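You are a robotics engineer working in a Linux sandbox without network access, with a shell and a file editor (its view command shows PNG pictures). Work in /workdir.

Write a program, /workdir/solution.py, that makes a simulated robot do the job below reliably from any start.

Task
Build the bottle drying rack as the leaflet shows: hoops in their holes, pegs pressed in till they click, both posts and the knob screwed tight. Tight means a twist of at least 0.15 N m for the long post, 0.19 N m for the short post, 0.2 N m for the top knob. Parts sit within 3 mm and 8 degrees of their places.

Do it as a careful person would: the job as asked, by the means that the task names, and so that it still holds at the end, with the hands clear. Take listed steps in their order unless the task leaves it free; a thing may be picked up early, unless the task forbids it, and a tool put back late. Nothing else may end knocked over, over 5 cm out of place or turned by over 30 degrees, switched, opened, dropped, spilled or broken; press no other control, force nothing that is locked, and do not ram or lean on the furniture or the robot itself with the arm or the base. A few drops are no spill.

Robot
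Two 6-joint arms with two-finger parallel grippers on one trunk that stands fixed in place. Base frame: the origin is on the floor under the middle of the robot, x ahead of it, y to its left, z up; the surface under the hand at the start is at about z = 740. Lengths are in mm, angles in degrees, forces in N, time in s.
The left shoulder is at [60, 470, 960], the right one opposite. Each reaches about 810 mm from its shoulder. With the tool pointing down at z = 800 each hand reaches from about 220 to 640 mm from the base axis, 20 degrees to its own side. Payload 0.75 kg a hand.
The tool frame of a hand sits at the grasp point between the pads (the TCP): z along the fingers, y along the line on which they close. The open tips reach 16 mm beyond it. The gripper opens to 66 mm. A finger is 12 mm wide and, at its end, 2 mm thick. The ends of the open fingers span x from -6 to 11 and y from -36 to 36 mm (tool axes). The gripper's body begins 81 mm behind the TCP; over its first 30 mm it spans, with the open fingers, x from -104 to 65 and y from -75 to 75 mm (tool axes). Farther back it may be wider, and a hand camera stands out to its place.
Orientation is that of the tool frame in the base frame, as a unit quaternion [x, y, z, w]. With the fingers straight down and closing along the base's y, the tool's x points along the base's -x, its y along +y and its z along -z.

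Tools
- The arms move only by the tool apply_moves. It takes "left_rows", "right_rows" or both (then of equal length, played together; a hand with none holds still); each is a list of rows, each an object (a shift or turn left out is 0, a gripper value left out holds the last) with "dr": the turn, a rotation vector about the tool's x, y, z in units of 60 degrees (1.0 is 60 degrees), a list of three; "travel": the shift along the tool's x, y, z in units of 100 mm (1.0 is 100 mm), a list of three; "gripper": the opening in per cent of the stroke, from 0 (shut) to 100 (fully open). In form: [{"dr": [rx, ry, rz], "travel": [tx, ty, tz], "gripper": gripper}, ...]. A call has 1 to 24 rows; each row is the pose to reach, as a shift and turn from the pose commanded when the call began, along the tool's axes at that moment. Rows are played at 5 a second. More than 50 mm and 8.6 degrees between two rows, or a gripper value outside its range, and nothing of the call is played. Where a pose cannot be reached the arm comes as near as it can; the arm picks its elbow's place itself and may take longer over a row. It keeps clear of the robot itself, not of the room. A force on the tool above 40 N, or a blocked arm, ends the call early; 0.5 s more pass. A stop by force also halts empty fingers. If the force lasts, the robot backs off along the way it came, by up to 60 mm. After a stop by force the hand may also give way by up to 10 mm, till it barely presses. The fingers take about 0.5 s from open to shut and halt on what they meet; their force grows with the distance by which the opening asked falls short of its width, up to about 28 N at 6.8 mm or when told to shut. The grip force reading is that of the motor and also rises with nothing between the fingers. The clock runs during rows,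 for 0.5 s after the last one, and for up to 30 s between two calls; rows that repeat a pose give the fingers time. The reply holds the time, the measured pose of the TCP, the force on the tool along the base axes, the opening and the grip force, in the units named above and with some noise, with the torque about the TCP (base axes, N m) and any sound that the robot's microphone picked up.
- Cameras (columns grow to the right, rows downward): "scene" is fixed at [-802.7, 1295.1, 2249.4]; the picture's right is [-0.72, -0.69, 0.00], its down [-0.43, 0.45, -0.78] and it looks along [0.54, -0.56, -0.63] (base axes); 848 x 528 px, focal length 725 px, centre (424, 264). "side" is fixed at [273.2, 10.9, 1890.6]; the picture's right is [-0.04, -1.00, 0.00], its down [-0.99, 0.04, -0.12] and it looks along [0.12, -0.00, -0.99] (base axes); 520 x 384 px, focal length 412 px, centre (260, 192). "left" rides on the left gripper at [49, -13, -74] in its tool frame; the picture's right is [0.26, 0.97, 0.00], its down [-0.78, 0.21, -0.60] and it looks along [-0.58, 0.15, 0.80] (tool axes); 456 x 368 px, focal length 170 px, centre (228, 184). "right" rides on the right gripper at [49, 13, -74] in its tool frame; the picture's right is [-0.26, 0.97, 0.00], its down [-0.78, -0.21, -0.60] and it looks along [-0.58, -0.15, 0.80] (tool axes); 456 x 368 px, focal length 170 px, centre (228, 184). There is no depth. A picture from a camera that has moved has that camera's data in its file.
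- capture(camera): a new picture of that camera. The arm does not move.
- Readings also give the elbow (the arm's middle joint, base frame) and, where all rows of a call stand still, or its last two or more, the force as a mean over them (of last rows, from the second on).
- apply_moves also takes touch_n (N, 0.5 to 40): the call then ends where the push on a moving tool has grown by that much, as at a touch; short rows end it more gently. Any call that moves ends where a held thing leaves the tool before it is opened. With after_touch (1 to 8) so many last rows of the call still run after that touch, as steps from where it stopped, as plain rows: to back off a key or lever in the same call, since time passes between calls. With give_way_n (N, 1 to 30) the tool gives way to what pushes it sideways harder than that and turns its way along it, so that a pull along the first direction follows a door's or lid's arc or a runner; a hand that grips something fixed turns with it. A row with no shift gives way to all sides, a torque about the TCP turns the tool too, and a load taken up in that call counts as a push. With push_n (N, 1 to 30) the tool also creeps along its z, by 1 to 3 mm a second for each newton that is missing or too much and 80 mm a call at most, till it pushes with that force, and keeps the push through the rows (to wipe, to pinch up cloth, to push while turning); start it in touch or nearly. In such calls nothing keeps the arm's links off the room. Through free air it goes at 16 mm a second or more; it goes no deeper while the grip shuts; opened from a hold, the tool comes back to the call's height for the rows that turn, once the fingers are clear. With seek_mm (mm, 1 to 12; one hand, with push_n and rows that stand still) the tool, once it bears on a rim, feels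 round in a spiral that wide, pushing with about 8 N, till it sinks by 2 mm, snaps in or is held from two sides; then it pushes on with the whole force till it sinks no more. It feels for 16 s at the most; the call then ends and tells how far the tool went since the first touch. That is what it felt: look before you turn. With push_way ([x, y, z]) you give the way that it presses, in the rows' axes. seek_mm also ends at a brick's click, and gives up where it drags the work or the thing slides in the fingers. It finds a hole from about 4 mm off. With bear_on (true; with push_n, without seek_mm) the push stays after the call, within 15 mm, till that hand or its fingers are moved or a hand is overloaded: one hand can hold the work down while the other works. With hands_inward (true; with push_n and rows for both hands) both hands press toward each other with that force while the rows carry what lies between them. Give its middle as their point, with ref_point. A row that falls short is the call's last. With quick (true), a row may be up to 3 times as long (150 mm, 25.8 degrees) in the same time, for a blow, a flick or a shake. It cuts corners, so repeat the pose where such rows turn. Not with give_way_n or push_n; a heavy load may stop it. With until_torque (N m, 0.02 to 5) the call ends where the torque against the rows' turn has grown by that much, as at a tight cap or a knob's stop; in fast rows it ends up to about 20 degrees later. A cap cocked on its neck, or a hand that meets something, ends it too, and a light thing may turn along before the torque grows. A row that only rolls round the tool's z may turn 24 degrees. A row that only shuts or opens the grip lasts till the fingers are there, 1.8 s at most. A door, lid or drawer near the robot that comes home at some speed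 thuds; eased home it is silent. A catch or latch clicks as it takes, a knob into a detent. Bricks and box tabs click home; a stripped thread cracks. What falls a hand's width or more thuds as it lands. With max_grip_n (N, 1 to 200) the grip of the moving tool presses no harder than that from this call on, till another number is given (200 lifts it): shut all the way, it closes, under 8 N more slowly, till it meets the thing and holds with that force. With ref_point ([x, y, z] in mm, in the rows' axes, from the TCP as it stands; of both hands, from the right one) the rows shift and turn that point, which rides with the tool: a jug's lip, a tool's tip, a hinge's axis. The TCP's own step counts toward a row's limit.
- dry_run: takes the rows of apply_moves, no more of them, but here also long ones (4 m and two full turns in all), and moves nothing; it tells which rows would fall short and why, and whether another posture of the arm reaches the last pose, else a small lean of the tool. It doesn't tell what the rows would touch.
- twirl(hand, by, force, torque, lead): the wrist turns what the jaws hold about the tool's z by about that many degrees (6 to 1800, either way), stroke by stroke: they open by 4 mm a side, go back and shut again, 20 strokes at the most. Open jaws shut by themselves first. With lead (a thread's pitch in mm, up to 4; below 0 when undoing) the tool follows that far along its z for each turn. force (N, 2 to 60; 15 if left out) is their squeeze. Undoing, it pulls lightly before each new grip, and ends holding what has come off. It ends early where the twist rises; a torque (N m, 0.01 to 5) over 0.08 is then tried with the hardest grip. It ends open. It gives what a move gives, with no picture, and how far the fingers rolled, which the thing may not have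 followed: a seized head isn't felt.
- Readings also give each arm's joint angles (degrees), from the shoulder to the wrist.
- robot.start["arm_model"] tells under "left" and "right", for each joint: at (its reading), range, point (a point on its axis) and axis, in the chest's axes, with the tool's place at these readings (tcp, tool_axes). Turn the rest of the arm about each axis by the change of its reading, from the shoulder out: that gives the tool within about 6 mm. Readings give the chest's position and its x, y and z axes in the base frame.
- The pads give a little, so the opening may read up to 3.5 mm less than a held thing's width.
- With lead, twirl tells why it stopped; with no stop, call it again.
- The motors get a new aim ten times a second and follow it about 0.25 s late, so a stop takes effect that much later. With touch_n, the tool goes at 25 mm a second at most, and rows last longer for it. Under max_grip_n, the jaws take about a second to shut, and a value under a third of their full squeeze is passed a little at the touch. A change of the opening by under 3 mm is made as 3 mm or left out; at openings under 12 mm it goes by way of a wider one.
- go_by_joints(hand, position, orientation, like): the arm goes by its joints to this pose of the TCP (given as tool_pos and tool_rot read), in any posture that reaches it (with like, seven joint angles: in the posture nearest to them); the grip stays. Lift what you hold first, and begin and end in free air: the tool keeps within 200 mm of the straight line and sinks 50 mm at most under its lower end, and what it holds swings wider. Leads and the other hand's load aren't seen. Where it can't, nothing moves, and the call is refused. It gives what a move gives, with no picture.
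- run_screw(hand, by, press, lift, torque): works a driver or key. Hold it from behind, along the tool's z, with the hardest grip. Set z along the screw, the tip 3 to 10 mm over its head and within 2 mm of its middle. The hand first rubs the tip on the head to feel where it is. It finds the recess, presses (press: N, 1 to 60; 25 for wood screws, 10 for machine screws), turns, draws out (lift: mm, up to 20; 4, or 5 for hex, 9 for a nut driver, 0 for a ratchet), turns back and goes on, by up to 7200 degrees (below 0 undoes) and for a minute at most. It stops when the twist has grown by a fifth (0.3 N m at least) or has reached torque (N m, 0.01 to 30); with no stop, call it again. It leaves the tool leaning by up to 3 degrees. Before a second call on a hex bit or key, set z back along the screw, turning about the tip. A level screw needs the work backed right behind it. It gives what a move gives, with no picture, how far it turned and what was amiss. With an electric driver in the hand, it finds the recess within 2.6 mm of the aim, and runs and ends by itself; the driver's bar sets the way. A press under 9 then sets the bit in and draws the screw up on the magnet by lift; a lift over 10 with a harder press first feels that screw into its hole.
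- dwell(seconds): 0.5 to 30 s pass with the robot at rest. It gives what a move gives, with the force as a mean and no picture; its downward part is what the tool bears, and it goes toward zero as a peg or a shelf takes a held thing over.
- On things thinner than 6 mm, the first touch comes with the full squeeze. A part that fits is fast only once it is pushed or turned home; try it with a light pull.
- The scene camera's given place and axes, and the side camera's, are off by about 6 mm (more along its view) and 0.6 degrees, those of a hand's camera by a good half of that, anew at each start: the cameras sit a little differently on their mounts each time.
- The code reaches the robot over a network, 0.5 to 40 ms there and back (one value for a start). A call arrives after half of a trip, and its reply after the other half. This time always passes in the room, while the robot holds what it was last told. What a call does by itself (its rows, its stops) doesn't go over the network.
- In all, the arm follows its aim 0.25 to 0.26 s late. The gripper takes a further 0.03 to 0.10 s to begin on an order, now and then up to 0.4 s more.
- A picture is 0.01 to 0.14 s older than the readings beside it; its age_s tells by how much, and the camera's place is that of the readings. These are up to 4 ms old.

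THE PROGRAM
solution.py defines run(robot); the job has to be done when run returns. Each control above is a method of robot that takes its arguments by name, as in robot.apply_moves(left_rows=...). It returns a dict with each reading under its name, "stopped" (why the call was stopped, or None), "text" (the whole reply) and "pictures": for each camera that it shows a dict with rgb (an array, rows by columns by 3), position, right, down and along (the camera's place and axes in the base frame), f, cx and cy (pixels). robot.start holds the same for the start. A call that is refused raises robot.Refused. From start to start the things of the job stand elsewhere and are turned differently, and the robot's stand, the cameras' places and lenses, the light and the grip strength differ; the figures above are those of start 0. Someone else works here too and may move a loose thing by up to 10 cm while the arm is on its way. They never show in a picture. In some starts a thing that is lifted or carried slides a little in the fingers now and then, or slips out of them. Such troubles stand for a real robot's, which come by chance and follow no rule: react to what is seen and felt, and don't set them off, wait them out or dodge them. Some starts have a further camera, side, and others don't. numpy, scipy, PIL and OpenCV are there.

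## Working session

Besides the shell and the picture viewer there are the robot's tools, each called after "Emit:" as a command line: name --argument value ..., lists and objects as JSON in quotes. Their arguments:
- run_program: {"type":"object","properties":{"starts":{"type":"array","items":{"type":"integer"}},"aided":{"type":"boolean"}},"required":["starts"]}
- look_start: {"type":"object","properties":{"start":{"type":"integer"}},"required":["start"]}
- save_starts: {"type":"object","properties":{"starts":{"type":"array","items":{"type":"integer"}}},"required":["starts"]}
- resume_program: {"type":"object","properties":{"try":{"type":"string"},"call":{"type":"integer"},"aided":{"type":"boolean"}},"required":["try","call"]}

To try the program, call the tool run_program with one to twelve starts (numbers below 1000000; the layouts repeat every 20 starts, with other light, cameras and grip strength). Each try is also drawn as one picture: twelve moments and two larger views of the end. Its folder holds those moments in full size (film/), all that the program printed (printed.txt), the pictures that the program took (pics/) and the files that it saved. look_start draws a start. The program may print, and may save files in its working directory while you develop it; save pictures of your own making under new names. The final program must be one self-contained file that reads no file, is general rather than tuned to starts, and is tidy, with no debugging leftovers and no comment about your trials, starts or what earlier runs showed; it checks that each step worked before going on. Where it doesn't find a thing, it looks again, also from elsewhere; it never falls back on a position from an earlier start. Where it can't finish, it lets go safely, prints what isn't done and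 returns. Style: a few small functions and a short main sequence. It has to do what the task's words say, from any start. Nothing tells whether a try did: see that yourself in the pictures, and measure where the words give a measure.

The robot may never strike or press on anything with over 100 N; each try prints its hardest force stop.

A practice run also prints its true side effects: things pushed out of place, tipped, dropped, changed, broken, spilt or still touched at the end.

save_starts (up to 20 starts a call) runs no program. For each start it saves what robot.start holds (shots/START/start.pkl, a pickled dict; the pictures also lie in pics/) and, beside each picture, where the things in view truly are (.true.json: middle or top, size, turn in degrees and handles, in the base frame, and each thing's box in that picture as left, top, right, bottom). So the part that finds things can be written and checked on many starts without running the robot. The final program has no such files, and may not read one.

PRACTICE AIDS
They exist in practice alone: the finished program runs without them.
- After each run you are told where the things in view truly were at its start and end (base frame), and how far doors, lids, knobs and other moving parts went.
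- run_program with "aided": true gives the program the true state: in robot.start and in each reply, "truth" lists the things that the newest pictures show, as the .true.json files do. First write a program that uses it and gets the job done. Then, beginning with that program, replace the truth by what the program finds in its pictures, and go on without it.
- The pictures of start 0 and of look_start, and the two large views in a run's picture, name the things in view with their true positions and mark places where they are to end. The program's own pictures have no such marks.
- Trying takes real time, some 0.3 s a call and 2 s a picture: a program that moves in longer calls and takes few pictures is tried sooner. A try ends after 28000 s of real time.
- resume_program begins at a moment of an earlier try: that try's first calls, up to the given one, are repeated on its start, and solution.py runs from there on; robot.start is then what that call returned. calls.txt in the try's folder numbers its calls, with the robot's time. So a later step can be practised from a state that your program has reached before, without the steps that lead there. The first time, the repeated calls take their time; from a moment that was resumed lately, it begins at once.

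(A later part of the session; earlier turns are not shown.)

```bash
cd /workdir && cat src/10_geometry.py src/20_shapes.py src/30_vision.py
```

```text
"""Builds the bottle drying rack: hoops, pegs, then the tower of posts, crowns and knob.

Each arm first calibrates itself on the rack base. Things are found by their colours and
measured by fitting the outlines of simple models to the hand cameras' pictures.
Lengths are in mm, angles in degrees, poses are 4 x 4 matrices.
"""
import copy
import functools
import itertools

import cv2
import numpy as np
from numpy.linalg import inv, norm
from scipy.optimize import least_squares
from scipy.spatial import ConvexHull, cKDTree
from scipy.spatial.transform import Rotation

TABLE = 740.0
UP = np.array([0.0, 0.0, 1.0])


class Trouble(Exception):
    """A step did not work out."""


class Moved(Trouble):
    """A thing is not where it was last seen."""

    def __init__(self, thing):
        super().__init__(f"the {thing} is not where it was seen")
        self.thing = thing


# ------------------------------------------------------------------ geometry

def shift(x=0.0, y=0.0, z=0.0):
    pose = np.eye(4)
    pose[:3, 3] = x, y, z
    return pose


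def turn(x=0.0, y=0.0, z=0.0):
    pose = np.eye(4)
    pose[:3, :3] = cv2.Rodrigues(np.radians([x, y, z]))[0]
    return pose


def to_pose(six):
    return shift(*six[:3]) @ turn(*six[3:])


def to_six(pose):
    return np.r_[pose[:3, 3], Rotation.from_matrix(pose[:3, :3]).as_rotvec(degrees=True)]


def carry(pose, points):
    return np.asarray(points, float) @ pose[:3, :3].T + pose[:3, 3]


def bearing(vector):
    return np.degrees(np.arctan2(vector[1], vector[0]))


def lean(pose):
    """The angle between a pose's z axis and the vertical."""
    return np.degrees(np.arccos(np.clip(pose[2, 2], -1, 1)))


def wrap(angle, period=360):
    return (angle + period / 2) % period - period / 2


def between(start, goal, share):
    """The pose a share of the way along the straight line from start to goal."""
    return start @ to_pose(share * to_six(inv(start) @ goal))


def line(start, goal, pace):
    """Poses along the straight line to the goal, at most pace and 6.5 degrees apart."""
    change = to_six(inv(start) @ goal)
    count = int(max(norm(change[:3]) / pace, norm(change[3:]) / 6.5)) + 1
    return [between(start, goal, (i + 1) / count) for i in range(count)]


def downward(heading, tilt=0.0, roll=0.0):
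    """Fingers down, tipped by tilt toward the heading, then rolled about themselves."""
    return turn(z=heading) @ turn(y=180 - tilt) @ turn(z=roll)


def ramp(value, zero, one):
    return np.clip((value - zero) / (one - zero), 0, 1)


# ------------------------------------------------------------------ shapes
# A shape is a list of convex pieces, each (corner points, colour).

FLAT = ("white", "slate", "paper")
PLAIN = ("grey", "steel")
FLOOR, RIM, SOCKET_TOP = 18.0, 22.4, 30.0
BASE_HALF = (180.0, 90.0)
HOOP_SLOTS = [(x, -47.0) for x in (60.0, 100.0, 140.0)]
PEG_SLOTS = {colour: [(x, y) for x in (-15.0, -80.0, -145.0)]
             for colour, y in (("orange", -45.0), ("green", 50.0))}
STUD = (105.0, 40.0)
PIN = 12.0
PEG_LENGTH = {"orange": 87.0, "green": 142.0}
POST_BODY = {"long post": 95.0, "short post": 55.0}
STUD_LENGTH = 24.0
HUB = 14.0
CROWN_ARM = {"yellow": (38.4, 52.6), "blue": (25.1, 38.5)}
MAT_HALF, INSERT_HALF = (126.5, 118.5), (108.5, 126.5)


def rod(start, end, radius, end_radius=None, sides=24):
    start, end = np.array(start, float), np.array(end, float)
    axis = (end - start) / norm(end - start)
    first = np.cross(axis, [1, 0, 0] if abs(axis[0]) < 0.9 else [0, 1, 0])
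    first /= norm(first)
    angles = np.linspace(0, 2 * np.pi, sides, endpoint=False)
    ring = np.outer(np.cos(angles), first) + np.outer(np.sin(angles), np.cross(axis, first))
    return np.r_[start + radius * ring, end + (end_radius or radius) * ring]


def lathe(profile, at=(0.0, 0.0)):
    """The corner points of an upright round piece with these (height, radius) pairs."""
    return np.concatenate([rod((*at, z), (*at, z + 1), radius)[:24] for z, radius in profile])


def block(x, y, z):
    return np.array(list(itertools.product(x, y, z)), float)


def tube(points, radius, colour):
    return [(rod(a, b, radius, sides=12), colour) for a, b in zip(points, points[1:])]


def base_shape():
    tray = np.r_[block((-180, 180), (-90, 90), (6, FLOOR)), block((-179, 179), (-89, 89), [RIM])]
    sockets = [((x, y + side), "teal") for x, y in HOOP_SLOTS for side in (-25, 25)]
    sockets += [(at, colour) for colour, slots in PEG_SLOTS.items() for at in slots]
    return [(tray, "white")] + [(lathe([(FLOOR, 8.8), (SOCKET_TOP, 8.8)], at), colour)
                                for at, colour in sockets]


def tray_shape(half_x, half_y):
    corners = itertools.product((12 - half_x, half_x - 12), (12 - half_y, half_y - 12))
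    return [(np.concatenate([lathe([(2, 12), (9, 12)], at) for at in corners]), "slate")]


def hoop_shape():
    grip = np.r_[block((-5.5, 5.5), (-11, 11), (62, 73)), block((-4.5, 4.5), (-12, 12), (61, 74))]
    pieces = [(grip, "teal")]
    for side in (-1, 1):
        bend = [(0, side * (13.5 + 11.5 * np.cos(a)), 57.5 + 11.5 * np.sin(a))
                for a in np.radians([0, 30, 60, 90])]
        pieces += tube([(0, side * 25, 0), (0, side * 25, PIN + 1), *bend, (0, side * 10, 69)], 3.3, "teal")
    return pieces


def peg_shape(colour):
    dome = [(PEG_LENGTH[colour] - 6 + 6 * np.sin(a), 5.9 * np.cos(a)) for a in (0, .5, 1, 1.4)]
    return [(lathe([(PIN + 3, 6.15)] + dome), colour), (lathe([(PIN, 8.95), (PIN + 3, 8.95)]), colour),
            (lathe([(0, 2.6), (1.5, 3.9), (PIN, 3.9)]), colour)]


def post_shape(name):
    top = POST_BODY[name]
    return [(lathe([(0, 13), (top, 13)]), "grey"),
            (lathe([(top, 4.2), (top + STUD_LENGTH, 4.2)]), "steel")]


def crown_shape(colour):
    knee, tip = CROWN_ARM[colour]
    pieces = [(lathe([(0, 15.8), (HUB, 15.8)]), colour)]
    for angle in (45, 135, 225, 315):
        arm = carry(turn(z=angle), [(12, 0, 6), (knee, 0, 7), (tip, 0, 30)])
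        pieces += tube(arm, 3.2, colour)
    return pieces


def knob_shape():
    return [(lathe([(0, 16), (26, 16), (32, 11)]), "glossy teal")]


def leaflet_shape():
    return [(np.r_[block((0, 3), (-210, 210), [3]), block((150, 153), (-210, 210), [310])], "paper")]


def skin(pieces, spacing):
    """Points all over the surfaces of convex pieces."""
    found = []
    for points in pieces:
        count = int(norm(np.ptp(points, axis=0)) / spacing) + 1
        first, second = np.triu_indices(count + 1)
        weights = np.c_[first, second - first, count - second] / count
        found.append((weights @ points[ConvexHull(points, qhull_options="QJ").simplices]).reshape(-1, 3))
    found = np.concatenate(found)
    return found[np.unique(np.round(found / spacing) @ (1e6, 1e3, 1), return_index=True)[1]]


def finger_pieces(opening):
    """The wedges of the two fingers, then their roots, in the tool frame."""
    wedge = np.r_[block((8.1, -1.8), (0.1, 1.9), [15.9]), block([18.6], (6.6, 24.5), [-36]),
                  block([-20.1], (5.1, 16), [-36])]
    knuckle = np.r_[wedge[4:], block((27, -29), (7, 30), (-44, -60))]
    root = block((20, -29), (8, 30), (-58, -76))
    return [(piece + [0, opening / 2, 0]) * [1, side, 1]
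            for piece in (wedge, knuckle, root) for side in (-1, 1)]


FINGER_SKIN = np.r_[skin(finger_pieces(0)[1:2], 3), skin(finger_pieces(0)[3::2], 8)]
BODY_SKIN = skin([block((-104, 65), (-75, 75), (-81, -111)), block((25, 78), (-38, 38), (-58, -81)),
                  block((-45, 45), (-45, 45), (-111, -240))], 10)


def hand_skin(opening):
    finger = FINGER_SKIN + (0, opening / 2, 0)
    return np.r_[finger, finger * (1, -1, 1), BODY_SKIN]


class Thing:
    """Something on the table. Its pose is None until it is found."""

    def __init__(self, name, shape, pose=None):
        self.name, self.shape, self.pose = name, shape, pose

    def skin(self):
        return np.concatenate([skin([points], 6 if colour in FLAT else 3) for points, colour in self.shape])

    @property
    def place(self):
        return self.pose[:3, 3]

    def __repr__(self):
        return self.name


# ------------------------------------------------------------------ vision

HUES = {"teal": (150, 198, .2, .45), "green": (70, 140, .2, .5), "orange": (8, 38, .3, .6),
        "yellow": (38, 62, .35, .65), "blue": (205, 240, .2, .35), "wood": (14, 52, .15, .3),
        "olive": (55, 160, .12, .25)}
CAMERA_PLAY = (.5, .5, .5, .15, .15, .15)
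STEADY = (.2, .2, .2, .05, .05, .05)
ON_TABLE = (15, 15, .3, .1, .1, 8)
RESTING = (8, 8, 1.5, .3, .3, 8)


class Picture:
    """A hand camera's picture, with the camera's pose and a mask of the hand's own fingers."""

    def __init__(self, data, arm):
        self.data, self.arm, self.joints, self.opening = data, arm, arm.joints, arm.opening
        self.rgb = np.asarray(data["rgb"], np.float32)
        self.hsv = cv2.cvtColor(self.rgb / 255, cv2.COLOR_RGB2HSV)
        self.f, self.centre = data["f"], np.array([data["cx"], data["cy"]]) - 0.5
        self.place()

    def place(self):
        """Takes the camera's pose and the fingers' mask from the arm's calibration."""
        self.pose, self.tints = self.arm.camera(self.joints), {}
        blind = np.zeros(self.rgb.shape[:2], np.uint8)
        for piece in finger_pieces(self.opening):
            seen = carry(inv(self.arm.mount), piece)
            cv2.fillConvexPoly(blind, cv2.convexHull(self.pixels(seen[seen[:, 2] > 5]).astype(np.int32)), 1)
        blind[-40:] = 1
        self.blind = cv2.dilate(blind, np.ones((3, 3))) > 0

    def pixels(self, points):
        """The pixels of points given in the camera's axes."""
        return points[..., :2] / np.maximum(points[..., 2:], 1) * self.f + self.centre

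    def project(self, points):
        return self.pixels(carry(inv(self.pose), points))

    def tint(self, colour):
        """How well each pixel goes with a colour, from 0 to 1."""
        if colour not in self.tints:
            self.tints[colour] = self.match(colour).astype(np.float32)
        return self.tints[colour]

    def match(self, colour):
        hue, strength, light = np.moveaxis(self.hsv, 2, 0)
        if colour in HUES:
            low, high, pale, rich = HUES[colour]
            return (ramp(hue, low - 6, low + 6) * ramp(hue, high + 6, high - 6)
                    * ramp(strength, pale, rich) * ramp(light, .06, .14)
                    * (ramp(self.blueness() - self.arm.cast, .2, .5) if colour == "blue" else 1))
        if colour == "glossy teal":  # its wall mirrors the table
            return np.maximum(self.tint("teal"), self.tint("olive") * ramp(strength, .6, .45))
        if colour == "white":
            return ramp(strength, .4, .2) * ramp(light, .25, .4)
        if colour == "paper":
            return ramp(strength, .36, .22)
        if colour == "black":
            return ramp(light, .45, .2)
        if colour == "slate":
            return ramp(self.blueness(), -.25, -.1) * ramp(strength, .6, .4)
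        blueness = self.blueness() - self.arm.cast
        return ramp(blueness, -.36, -.22) * ramp(blueness, -.02, -.07) * ramp(strength, .45, .3)

    def blueness(self):
        smooth = cv2.GaussianBlur(self.rgb, (0, 0), 0.7) + 2
        return np.log(smooth[..., 2] / smooth[..., 0])


def sample(image, places):
    places = places.astype(np.float32)
    return cv2.remap(image, places[..., 0], places[..., 1], cv2.INTER_LINEAR,
                     borderMode=cv2.BORDER_REPLICATE)


def paint(picture, scene):
    """Draws the scene's pieces from far to near. Returns the drawing and the pieces' hulls."""
    view = inv(picture.pose)
    pieces = [(carry(view @ thing.pose, points), colour, thing)
              for thing in scene for points, colour in thing.shape]
    pieces.sort(key=lambda piece: (piece[1] not in FLAT, -norm(piece[0].mean(0))))
    drawing, hulls = np.full(picture.blind.shape, -1, np.int32), []
    for points, colour, thing in pieces:
        points = points[points[:, 2] > 8]
        if len(points) > 2:
            pixels = picture.pixels(points)
            order = cv2.convexHull(pixels.astype(np.float32), returnPoints=False)[:, 0]
            cv2.fillConvexPoly(drawing, np.round(pixels[order] * 16).astype(np.int32),
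                               len(hulls), shift=4)
            hulls.append((points[order], pixels[order], colour, thing))
    drawing[picture.blind] = len(hulls)
    return drawing, hulls


def trace(points, pixels, size):
    """Evenly spaced points on a hull's outline that lie in the picture, with their normals."""
    sides = np.roll(pixels, -1, 0) - pixels
    lengths = norm(sides, axis=1) + 1e-9
    ends = np.cumsum(lengths)
    along = np.arange(1, ends[-1], 2.5 if ends[-1] < 500 else 5)
    side = np.searchsorted(ends, along)
    share = (1 - (ends[side] - along) / lengths[side])[:, None]
    places = pixels[side] + share * sides[side]
    start, end = points[side], np.roll(points, -1, 0)[side]
    share = share * start[:, 2:] / (share * start[:, 2:] + (1 - share) * end[:, 2:])
    normals = sides[side, ::-1] * [1, -1] / lengths[side, None]
    inside = ((places > 4) & (places < np.array(size[::-1]) - 5)).all(1)
    return (start + share * (end - start))[inside], places[inside], normals[inside]


def outline(picture, scene, wanted):
    """Where the wanted things' edges should show: {(thing, colour): (points, pixels, normals)}."""
    drawing, hulls = paint(picture, scene)
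    colours = np.array([hull[2] for hull in hulls] + ["hand", "room"])
    found = {}
    for index, (points, pixels, colour, thing) in enumerate(hulls):
        if thing in wanted:
            points, places, normals = trace(points, pixels, drawing.shape)
            inner, outer, beyond = (drawing[tuple(np.round(places + d * normals).astype(int).T[::-1])]
                                    for d in (-1, 1.5, 3))
            shows = ((inner == index) & (outer < index) & (beyond < len(hulls))
                     & (colours[outer] != colour) & (colours[beyond] != colour))
            if shows.any():
                found.setdefault((thing, colour), []).append(
                    np.c_[carry(picture.pose, points), places, normals][shows])
    return {key: np.split(np.concatenate(rows), [3, 5], axis=1) for key, rows in found.items()}


def find_edges(picture, colour, places, normals, reach):
    """How far along each normal the colour ends, and whether it clearly does."""
    steps = np.arange(-reach - 2, reach + 2.1, 0.5)
    lines = places[:, None] + steps[None, :, None] * normals[:, None]
    profile = sample(picture.rgb, lines)
    contrast = norm(profile[:, 2:-6] - profile[:, 6:-2], axis=2)
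    tint = sample(picture.tint(colour), lines)
    drop = tint[:, 1:-7] - tint[:, 7:-1]
    if colour in PLAIN:
        score = .4 * drop + .6 * ramp(contrast, 0, 35) + contrast / 600
    else:
        score = drop * (.5 + .5 * ramp(contrast, 0, 40)) + contrast / 1000
    rows = np.arange(len(places))
    best = np.argmax(score * (1 - 0.3 * (steps[4:-4] / reach) ** 2), axis=1)
    near = profile[rows[:, None], best[:, None] + np.arange(9)]
    slopes = np.einsum("nkc,nc->nk", near[:, :-1] - near[:, 1:], near[:, 1] - near[:, 7])
    slopes = np.maximum(slopes, 0) ** 2
    fine = slopes @ (np.arange(8) / 2 - 1.75) / (slopes.sum(1) + 1e-9)
    return steps[4:-4][best] + fine, score[rows, best] > 0.3


def edge_slopes(picture, points, normals, frame):
    """How the points move along their normals, in pixels, per mm and degree of the frame."""
    seen = carry(inv(picture.pose), points)
    depth = seen[:, 2:]
    slope = np.c_[normals, -(normals * seen[:, :2]).sum(1, keepdims=True) / depth] * picture.f / depth
    slope = slope @ picture.pose[:3, :3].T @ frame[:3, :3]
    return np.c_[slope, np.radians(np.cross(carry(inv(frame), points), slope))]


def fit(pictures, scene, loose, fixed=(), reaches=(8, 5, 3, 2, 2), play=CAMERA_PLAY):
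    """Moves the loose things and the cameras till the outlines lie on the pictures' edges.

    loose maps a thing to (frame, doubt): how far it may shift and turn in that frame.
    Returns for each loose or fixed thing the share of its outline that matches, and its length.
    """
    movers = {**loose, **{picture: (picture.pose, play) for picture in pictures}}
    column = {mover: slice(6 * i, 6 * i + 6) for i, mover in enumerate(movers)}
    starts = {mover: inv(frame) @ mover.pose for mover, (frame, _) in movers.items()}
    prior = np.concatenate([doubt for _, doubt in movers.values()]) ** -2.0
    moves = np.zeros(len(prior))
    for reach in reaches:
        rows, misses, tally = [np.zeros((0, len(moves)))], [[]], {t: {} for t in (*loose, *fixed)}
        for picture in pictures:
            for (thing, colour), (points, places, normals) in outline(picture, scene, tally).items():
                miss, clear = find_edges(picture, colour, places, normals, reach)
                tally[thing].setdefault(colour, []).extend(clear & (abs(miss) < 1))
                slopes = np.zeros((len(miss), len(moves)))
                for mover, sign in ((picture, -1), (thing, 1)):
                    if mover in movers:
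                        slopes[:, column[mover]] = sign * edge_slopes(picture, points, normals, movers[mover][0])
                rows.append(slopes[clear])
                misses.append(miss[clear])
        moves += robust_step(np.concatenate(rows), np.concatenate(misses), prior, moves, reach)
        for mover, (frame, _) in movers.items():
            mover.pose = frame @ to_pose(moves[column[mover]]) @ starts[mover]
    return {thing: match_share(list(hits.values())) for thing, hits in tally.items()}


def match_share(groups):
    """The share of an outline that matches, small parts of it counting for more, and its length."""
    lengths = np.array([len(group) for group in groups])
    shares = np.array([np.mean(group) for group in groups])
    return float(shares @ lengths ** 0.5 / max(sum(lengths ** 0.5), 1)), int(lengths.sum())


def robust_step(slopes, misses, prior, moves, reach):
    step = np.zeros(len(moves))
    for scale in np.array([.6, .4, .25, .2]) * reach:
        weights = 1 / (1 + ((misses - slopes @ step) / scale) ** 2) ** 2 / max(.7, reach / 4) ** 2
        step = np.linalg.solve(slopes.T @ (slopes * weights[:, None]) + np.diag(prior),
                               slopes.T @ (weights * misses) - prior * moves)
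    return step


def about(thing, doubt):
    """A thing's doubt, taken about its origin along the room's axes."""
    return {thing: (shift(*thing.pose[:3, 3]), doubt)}
```

```bash
cd /workdir && cat src/35_search.py src/40_arm.py src/45_calibration.py src/50_world.py
```

```text
GRID = 3.0
ALIKE = {"grey": ["white"], "paper": ["white"], "glossy teal": ["teal", "green"]}


def probes(shape):
    """Points that should show the shape's colours, with their weights."""
    found = []
    for points, colour in shape:
        middle = (points.min(0) + points.max(0)) / 2
        if colour in FLAT:
            for spot in block(*[np.linspace(-1, 1, 4)] * 2, [0]):
                edge, rim = middle * (1, 1, 0) + spot * (points - middle).max(0), np.trunc(spot)
                found.append((edge - 10 * rim + (0, 0, middle[2]), colour, 0.5))
                found += [(edge + 10 * rim, "wood", 0.3)] * int(rim.any())
        elif colour != "steel":
            axis = np.linalg.svd(points - middle, full_matrices=False)[2][0]
            count = int(((points - middle) @ axis).max() / 12)
            found += [(middle + axis * 10 * i, colour, 1.0) for i in range(-count, count + 1)]
    return found


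def layer(views, colour, height, xs, ys, slack):
    """Seen from above: how well each place at that height has the colour, in all views."""
    places = np.stack(np.broadcast_arrays(xs[None], ys[:, None], height), axis=2)
    total, count = 0.02, 0.1
    for picture, free in views:
        seen = carry(inv(picture.pose), places)
        pixels = picture.pixels(seen)
        inside = (abs(pixels - picture.centre) < picture.centre).all(2) & (seen[..., 2] > 40)
        weight = inside * sample(free, pixels) * ramp(norm(seen, axis=2), 900, 300)
        total, count = total + weight * sample(picture.tint(colour), pixels), count + weight
    wide = 2 * int(slack / GRID) + 1
    view = (total / count).astype(np.float32)
    if colour in ("grey", "orange"):
        view = cv2.morphologyEx(view, cv2.MORPH_TOPHAT, np.ones((17, 17)))
    return cv2.GaussianBlur(cv2.dilate(view, np.ones((wide, wide))), (0, 0), 0.7 + slack / GRID / 2)


def search(pictures, shape, stance, yaws, area, known=(), slack=0.0, count=3):
    """The poses in the area (x, x, y, y) at which the shape's colours fit best, best first.

    Where known things of a like colour cover the pictures, these do not count.
    """
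    alike = {"paper", *(colour for _, colour in shape), *ALIKE.get(shape[0][1], ())}
    known = [Thing(t.name, [piece for piece in t.shape if piece[1] in alike], t.pose) for t in known]
    views = [(picture, np.float32(paint(picture, known)[0] < 0)) for picture in pictures]
    marks = [(carry(stance, point), colour, weight) for point, colour, weight in probes(shape)]
    border = int(max(norm(mark[0][:2]) for mark in marks) / GRID) + 2
    xs, ys = (np.arange(low - border * GRID, high + border * GRID, GRID) for low, high in (area[:2], area[2:]))
    rows, columns = len(ys) - 2 * border, len(xs) - 2 * border
    layers, scores = {}, np.zeros((len(yaws), rows, columns), np.float32)
    for point, colour, weight in marks:
        key = colour, 4 * round(point[2] / 4)
        if key not in layers:
            layers[key] = layer(views, *key, xs, ys, slack)
        for score, yaw in zip(scores, yaws):
            x, y = np.round(carry(turn(z=yaw), point)[:2] / GRID).astype(int) + border
            score += weight * layers[key][y:y + rows, x:x + columns]
    best, found = scores.max(0) / sum(mark[2] for mark in marks), []
    for _ in range(count):
        y, x = np.unravel_index(best.argmax(), best.shape)
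        pose = shift(xs[x + border], ys[y + border]) @ turn(z=yaws[scores[:, y, x].argmax()]) @ stance
        found.append((float(best[y, x]), pose))
        cv2.circle(best, (int(x), int(y)), 8, -1, -1)
    return found


# ------------------------------------------------------------------ arms

UPPER_ARM, FOREARM, HAND = 305.9, 300.0, 199.7
JOINT_RANGE = np.array([(-170, 170), (-88, 78), (24, 160), (-150, 150), (12, 122), (-170, 170)])
JOINT_FRICTION = np.array([0.36, 0.72, 0.47, 0.1, 0.12, 0.38])
JOINT_STIFFNESS = np.array([1.0, 4.3, 4.6, 1.0, 1.6, 0.3])  # N m for each degree
MOUNTS = {"left": (48.5, -13, -73.5, -31.15, -24.0, 72.42),
          "right": (48.5, 13, -73.5, -25.68, -33.35, 100.82)}
STROKE = 66.0
JAW_ROOM = 16.0


class Arm:
    """One arm. Poses given to it and read from it are true ones, once it is calibrated."""

    def __init__(self, robot, name):
        self.robot, self.name = robot, name
        self.side = 1 if name == "left" else -1
        self.shoulder = np.add(robot.start["chest position"], robot.start["arm_model"][name]["point"][1])
        self.offsets = np.zeros(6)
        self.mount = to_pose(MOUNTS[name])
        self.cast = 0.0         # the camera's colour cast
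        self.held = self.grasp = None
        self.snaps = 0
        self.home = shift(300, 440 * self.side, 1030) @ downward(0)
        self.read(robot.start)
        self.command = self.joints + self.sag(self.joints)

    def forward(self, joints):
        waist, shoulder, elbow, twist, pitch, roll = joints
        return (shift(*self.shoulder) @ turn(z=waist) @ turn(y=shoulder) @ shift(z=UPPER_ARM)
                @ turn(y=elbow) @ shift(z=FOREARM) @ turn(z=twist) @ turn(y=pitch)
                @ shift(z=HAND) @ turn(z=roll))

    def inverse(self, pose):
        wrist = pose[:3, 3] - HAND * pose[:3, 2] - self.shoulder
        bend = (wrist @ wrist - UPPER_ARM ** 2 - FOREARM ** 2) / (2 * UPPER_ARM * FOREARM)
        elbow = np.arccos(np.clip(bend, -1, 1))
        shoulder = (np.arctan2(norm(wrist[:2]), wrist[2])
                    - np.arctan2(FOREARM * np.sin(elbow), UPPER_ARM + FOREARM * np.cos(elbow)))
        arm = [bearing(wrist), np.degrees(shoulder), np.degrees(elbow)]
        hand = (turn(z=arm[0]) @ turn(y=arm[1] + arm[2]))[:3, :3].T @ pose[:3, :3]
        return np.r_[arm, bearing(hand[:, 2]), lean(hand), bearing(hand[2] * [-1, 1, 0])]

    def posture(self, pose):
        """The joint readings at which the hand is truly in a pose."""
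        return self.inverse(pose) - self.offsets

    def true_pose(self, joints):
        return self.forward(joints + self.offsets)

    @property
    def pose(self):
        return self.true_pose(self.joints)

    def camera(self, joints):
        return self.true_pose(joints) @ self.mount

    def reaches(self, pose, margin=0.0):
        joints = self.posture(pose)
        return bool(((joints > JOINT_RANGE[:, 0] + margin) & (joints < JOINT_RANGE[:, 1] - margin)).all())

    def heading(self, point):
        return bearing(np.subtract(point[:2], self.shoulder[:2]))

    def read(self, reply):
        pose = shift(*reply[self.name + "_tool_pos"])
        pose[:3, :3] = Rotation.from_quat(reply[self.name + "_tool_rot"]).as_matrix()
        self.joints = self.inverse(pose)
        self.opening = reply[self.name + "_opening"]
        self.force = np.array(reply[self.name + "_contact_force"])
        self.twist = reply[self.name + "_torque"][2]
        self.reply = reply
        self.snaps += "snap" in str(reply.get("heard"))

    def call(self, control, **arguments):
        try:
            self.read(getattr(self.robot, control)(**arguments))
        except self.robot.Refused as reason:
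            raise Trouble(f"the {self.name} arm refused {control}: {reason}")
        return self.reply

    def move(self, steps, gripper=None, **limit):
        """Plays steps (shift and turn from the commanded pose). Returns whether the limit ended them."""
        rows = [{"travel": (step[:3] / 100).tolist(), "dr": (step[3:] / 60).tolist()} for step in steps]
        if gripper is not None:
            rows[0]["gripper"] = 100 * min(gripper / STROKE, 1)
        stopped = self.call("apply_moves", **{self.name + "_rows": rows}, **limit)["stopped"]
        self.command = self.inverse(self.forward(self.command) @ to_pose(steps[-1]))
        if stopped:
            self.command = self.joints + self.sag(self.joints)
            if not limit:
                raise Trouble(f"the {self.name} arm {stopped}")
        return bool(stopped)

    @staticmethod
    def sag(joints):
        """How far the command has to lead each joint to bear the arm's weight."""
        upper, fore, hand = np.sin(np.radians(np.cumsum(joints[[1, 2, 4]])))
        return -np.array([0, 1.1 * upper + 0.5 * fore, 0.55 * fore + 0.2 * hand, 0, 0.4 * hand, 0])

    def lead(self):
        """The part of the command's lead that friction accounts for."""
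        return np.clip(self.command - self.joints - self.sag(self.joints), -JOINT_FRICTION, JOINT_FRICTION)

    def play(self, poses, gripper=None, force=0.0):
        """Aims at the poses in turn, leading each joint by its sag, its friction and a push downward."""
        joints, lead = self.joints, self.lead()
        levers = [self.pose[2, 3] - self.true_pose(joints + step)[2, 3] for step in np.eye(6)]
        push = force * np.degrees(levers) / 1000 / JOINT_STIFFNESS
        for first in range(0, len(poses), 24):
            origin, steps = inv(self.forward(self.command)), []
            for target in map(self.posture, poses[first:first + 24]):
                moving = abs(target - joints) > 0.06
                lead = np.where(moving, np.sign(target - joints) * JOINT_FRICTION, lead)
                joints = np.where(moving, target, joints)
                steps.append(to_six(origin @ self.forward(joints + self.sag(joints) + lead + push)))
            self.move(steps, gripper)

    def run(self, poses, gripper=None):
        """Goes through poses in free air and eases to a halt."""
        poses = [self.pose, *poses]
        poses[-1:] = [between(poses[-2], poses[-1], share) for share in (.65, .93, 1)]
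        self.play(poses[1:], gripper)
        self.command = self.joints + self.sag(self.joints) + self.lead()

    def glide(self, goal, pace=30.0, gripper=None):
        self.run(line(self.pose, goal, pace), gripper)

    def settle(self, goal, within=1.5):
        """Goes to a pose, and again while the TCP, or the foot of what it holds, is off it."""
        point = inv(self.grasp)[:, 3] if self.held else (0, 0, 0, 1)
        for _ in range(5):
            self.glide(goal, pace=6)
            if norm((self.pose - goal)[:3] @ point * (1, 1, 0.4)) < within:
                break

    def push(self, goal):
        """Aims slowly at a pose. What is in the way is pressed with about 1.3 N for each mm."""
        self.play(line(self.pose, goal, 2.5) + [goal])

    def press(self, over, force):
        """Presses straight down with a force, keeping right over or under a pose."""
        self.play([shift(z=self.pose[2, 3] - over[2, 3] - 1) @ over] * 3, force=force)

    def relax(self):
        """Stops pressing."""
        self.play([self.pose] * 2)

    def roll(self, angle, pace=23.0, **limit):
        steps = np.linspace(0, [0, 0, 0, 0, 0, angle], int(abs(angle) / pace) + 2)[1:]
        return self.move(steps, **limit)

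    def grip(self, opening):
        self.move(np.zeros((3, 6)), opening)

    def holds(self, part):
        return abs(self.opening + 1 - part.width) < 3

    def look(self):
        return Picture(self.robot.capture(camera=self.name)["pictures"][self.name], self)


# ------------------------------------------------------------------ calibration

def view_pose(arm, target, height, roll=0.0, tilt=0.0):
    """A pose that high over the target, from which the camera sees it clear of the fingers."""
    for tilt in np.arange(tilt, 50, 5):
        distance = height / np.cos(np.radians(tilt))
        pose = shift(*target) @ downward(arm.heading(target), tilt, roll) @ shift(distance / 12, 0, -distance)
        if arm.reaches(pose, margin=10):
            return pose
    raise Trouble(f"the {arm.name} arm cannot look at {np.round(target)}")


def sight_fingers(arm, pictures):
    """Finds the camera's place on the hand from the fingers, which all pictures share."""
    blend = Picture({**pictures[0].data, "rgb": np.mean([picture.rgb for picture in pictures], axis=0)}, arm)
    blend.pose, blend.blind = arm.mount, np.zeros_like(blend.blind)
    pieces = [(piece, "black") for piece in finger_pieces(pictures[0].opening)]
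    tips, roots = Thing("tips", pieces[:2], np.eye(4)), Thing("roots", pieces[2:], np.eye(4))
    quality = fit([blend], [tips, roots], {}, [tips], (16, 12, 8, 5, 3, 2, 2), (4, 4, 8, .5, .5, .5))
    if quality[tips][0] < 0.6:
        raise Trouble(f"the {arm.name} camera does not show the fingers")
    arm.mount = blend.pose
    return blend, np.concatenate([piece for piece, _ in tips.shape])


def sight_base(picture, base):
    """Finds the base in one picture and poses the camera to agree. Returns where it seems to be."""
    for _, pose in search([picture], base.shape, shift(z=TABLE), np.arange(0, 360, 4),
                          (250, 720, -300, 300), slack=6, count=2):
        seen, trial = Thing(base.name, base.shape, pose), copy.copy(picture)
        share, length = fit([trial], [seen], {}, [seen], (12, 10, 8, 5, 3, 2, 2), (20, 20, 20, 4, 4, 4))[seen]
        if share > 0.7 and length > 180:
            base.pose = pose if base.pose is None else base.pose
            picture.pose = base.pose @ inv(pose) @ trial.pose
            return pose[:3, 3]
    return None


def gather_views(arm, base):
    """Pictures of the base from all sorts of postures."""
    views, target = [], None
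    guesses = itertools.cycle([(450, 30), (520, 60), (400, -40), (500, -80)])
    postures = [(300, 0, 0), (210, 60, 0), (280, 100, 10), (200, 15, 30), (210, -50, 0), (280, -90, 0)]
    for height, roll, tilt in postures * 2:
        if target is None:
            height, (x, y) = 300, next(guesses) * np.array([1, arm.side])
        else:
            x, y = min(target[0], 520), target[1]
        arm.glide(view_pose(arm, (x, y, TABLE), height, -arm.side * roll, tilt))
        picture = arm.look()
        seen = sight_base(picture, base)
        if seen is not None:
            views.append(picture)
            target = seen
        if len(views) == len(postures):
            break
    if len(views) < 4:
        raise Trouble(f"the {arm.name} camera does not find the rack base")
    return views


def solve_offsets(views, fingers, scene):
    """Fits the joints' offsets and the cameras' mounts to views that agree with the scene."""
    marks = np.array([carry(thing.pose, points.mean(0)) for thing in scene for points, _ in thing.shape[:13]])
    sightings = []
    for view in views:
        seen = carry(inv(view.pose), marks)
        near = (abs(view.pixels(seen) - view.centre) < view.centre).all(1) & (norm(seen, axis=1) < 650)
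        sightings.append((view, marks[near], view.pixels(seen[near])))

    def misses(guess):
        move = shift(*guess[:2]) @ turn(z=guess[2])
        found = [guess[:3] / 100]
        for (arm, (blend, tips)), own in zip(fingers.items(), guess[3:].reshape(-1, 12)):
            arm.offsets, arm.mount = own[:6], blend.pose @ to_pose(own[6:])
            found += [own / np.repeat([3, 3, 3, 0.6], 3),
                      blend.pixels(carry(inv(arm.mount), tips)) - blend.project(tips)]
        for view, points, pixels in sightings:
            found.append(view.pixels(carry(inv(view.arm.camera(view.joints)) @ move, points)) - pixels)
        return np.concatenate([part.ravel() for part in found])

    best = least_squares(misses, np.zeros(3 + 12 * len(fingers)), loss="soft_l1", f_scale=0.7).x
    quality = np.median(abs(misses(best)))
    for thing in scene:
        thing.pose = shift(*best[:2]) @ turn(z=best[2]) @ thing.pose
    return quality


# ------------------------------------------------------------------ what is on the table

class Part(Thing):
    """A part of the rack. Its origin is at its foot, its seat is its pose on the base."""

    def __init__(self, name, shape, period, width, holds, rest):
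        super().__init__(name, shape)
        self.period = period  # it looks the same after such a turn about its axis
        self.width = width    # its thickness between the fingers
        self.holds = holds    # the heights over its foot at which it can be gripped
        self.rest = rest      # its axis' height when it lies on its side
        self.middle = np.array([0, 0, HUB / 2 if period == 90 else max(holds) * 0.6])
        self.girth = max(norm(points[:, :2], axis=1).max() for points, _ in shape)
        self.seat = None


class Bench:
    """The arms and all that is known of the table."""

    def __init__(self, robot):
        self.arms = self.right, self.left = Arm(robot, "right"), Arm(robot, "left")
        self.base, self.leaflet = Thing("rack base", base_shape()), Thing("leaflet", leaflet_shape())
        self.mat, self.insert = Thing("mat", tray_shape(*MAT_HALF)), Thing("insert", tray_shape(*INSERT_HALF))
        self.hoops = [Part("hoop", hoop_shape(), 180, 11, [75], 5) for _ in HOOP_SLOTS]
        self.pegs = {colour: [Part(f"{colour} peg", peg_shape(colour), 10, 12, holds, 8) for _ in range(3)]
                     for colour, holds in (("orange", [77]), ("green", [95, 132]))}
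        self.posts = [Part(name, post_shape(name), 10, 26, [top - 8], 13) for name, top in POST_BODY.items()]
        self.crowns = [Part(f"{colour} crown", crown_shape(colour), 90, 31, [18.5], None) for colour in CROWN_ARM]
        self.knob = Part("top knob", knob_shape(), 10, 32, [25], 16)
        self.area = None

    @property
    def parts(self):
        return [*self.hoops, *self.pegs["orange"], *self.pegs["green"], *self.crowns, self.knob, *self.posts]

    def loose(self):
        return [part for part in self.parts if part.seat is None and all(arm.held is not part for arm in self.arms)]

    def arm_for(self, part):
        return self.right if part in (*self.posts, *self.crowns, self.knob) else self.left

    def half(self, arm):
        """The part of the table that an arm searches, as (x, x, y, y)."""
        near, _, right, left = self.area
        return (near, 780, -100, left) if arm is self.left else (near, 780, right, 100)

    def scene(self, *without):
        """All loose things that have been found, with those in a hand put in place."""
        for arm in self.arms:
            if arm.held:
                arm.held.pose = arm.pose @ inv(arm.grasp)
        things = [self.base, self.leaflet, self.mat, self.insert, *self.parts]
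        return [thing for thing in things if thing.pose is not None and thing not in without]

    def attach(self, part):
        """Counts a part as a piece of the base from now on."""
        part.seat, part.pose = inv(self.base.pose) @ part.pose, None
        self.base.skin = np.r_[self.base.skin, carry(part.seat, part.skin)]
        self.base.shape += [(carry(part.seat, points), colour) for points, colour in part.shape]

    def ground(self, point):
        """The height of the surface at a point."""
        for thing, half, top in ((self.base, BASE_HALF, FLOOR), (self.mat, MAT_HALF, 5), (self.insert, INSERT_HALF, 5)):
            if thing.pose is not None and (abs(carry(inv(thing.pose), point)[:2]) < half).all():
                return TABLE + top
        return TABLE

    def obstacles(self, *without, over=TABLE):
        points = np.concatenate([carry(thing.pose, thing.skin) for thing in self.scene(*without)])
        return cKDTree(points[points[:, 2] > over + 5], balanced_tree=False)


def gap(obstacles, poses, points, enough=20.0):
    """How near these points of the tool frame come to the obstacles in any of the poses."""
    moved = np.concatenate([carry(pose, points) for pose in poses])
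    moved = moved[moved[:, 2] < obstacles.maxes[2] + enough]
    return obstacles.query(moved, distance_upper_bound=enough)[0].min(initial=enough)


def stances(part, floor):
    """The ways a part may stand or lie, each with the turns to try and its look-alikes."""
    yield shift(z=floor), np.arange(0, part.period, 10 if part.period == 10 else 6), [np.eye(4)]
    if part.rest:
        middle = part.middle[2]
        ends = [np.eye(4), shift(z=2 * middle) @ turn(y=180)]
        yield shift(-middle, 0, floor + part.rest) @ turn(y=90), np.arange(0, 360, 8), ends


def locate(bench, part, pictures, area):
    """Searches the pictures for a part, standing or lying. Returns whether it is there."""
    scene, best, part.pose = bench.scene(part), (0.0, None), None
    for stance, yaws, variants in stances(part, TABLE + 3):
        for score, pose in search(pictures, part.shape, stance, yaws, area, scene):
            for variant in variants if score > 0.35 else ():
                part.pose = shift(z=bench.ground(carry(pose, part.middle)) - TABLE - 3) @ pose @ variant
                trials = [copy.copy(picture) for picture in pictures]
                share, length = fit(trials, scene + [part], about(part, RESTING), (), (6, 5, 4, 3, 2, 2))[part]
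                best = max(best, (share * ramp(length, 20, 60) * score ** 0.5, part.pose), key=lambda b: b[0])
        if best[0] > 0.7:
            break
    part.quality = best[0]
    part.pose = best[1] if best[0] > 0.5 else None
    return part.pose is not None


def locate_base(bench, pictures):
    """Fits the base where it is thought to be or, failing that, where the pictures show it."""
    def poses():
        yield base.pose
        for _, pose in search(pictures, base_shape(), shift(z=TABLE), np.arange(0, 360, 4), (250, 720, -350, 350), slack=6):
            yield pose

    base, before = bench.base, bench.base.pose
    for base.pose in poses():
        trials = [copy.copy(picture) for picture in pictures]
        share, length = fit(trials, bench.scene(), about(base, ON_TABLE), (), (14, 10, 8, 5, 3, 2, 2), STEADY)[base]
        if share > 0.6 and length > 180:
            return
    base.pose = before
    raise Moved(base)


def table_area(pictures):
    """The table top's extent as (x, x, y, y)."""
    xs, ys = np.arange(120, 800, 4.0), np.arange(-800, 800, 4.0)
    wood = layer([(picture, np.float32(~picture.blind)) for picture in pictures], "wood", TABLE, xs, ys, 0)
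    wood = cv2.morphologyEx(np.uint8(wood > 0.8), cv2.MORPH_OPEN, np.ones((3, 3)))
    _, _, boxes, _ = cv2.connectedComponentsWithStats(wood)
    x, y, wide, long, _ = max(boxes[1:], key=lambda box: box[4])
    return xs[x], xs[x + wide - 1], ys[y], ys[y + long - 1]


def place_fixtures(bench, pictures):
    """Finds the leaflet and the two trays, and the tray's tint in each camera."""
    foot = [(block((0, 100), (-210, 210), (0, 1)), "paper")]
    bench.leaflet.pose = search(pictures, foot, shift(z=TABLE), np.arange(-40, 40, 2), (520, 820, -300, 300),
                                [bench.base])[0][1]
    for arm, tray, area in ((bench.left, bench.insert, (300, 600, 120, 540)),
                            (bench.right, bench.mat, (300, 600, -580, -200))):
        own = [picture for picture in pictures if picture.arm is arm]
        tray.pose = search(own, tray.shape, shift(z=TABLE), np.arange(0, 180, 3), area, [bench.base])[0][1]
        fit(own, bench.scene(), about(tray, ON_TABLE), [bench.base], (8, 5, 3))
        inside = [picture.blueness()[paint(picture, [tray])[0] == 0] for picture in own]
        arm.cast = float(np.median(np.concatenate(inside)))
```

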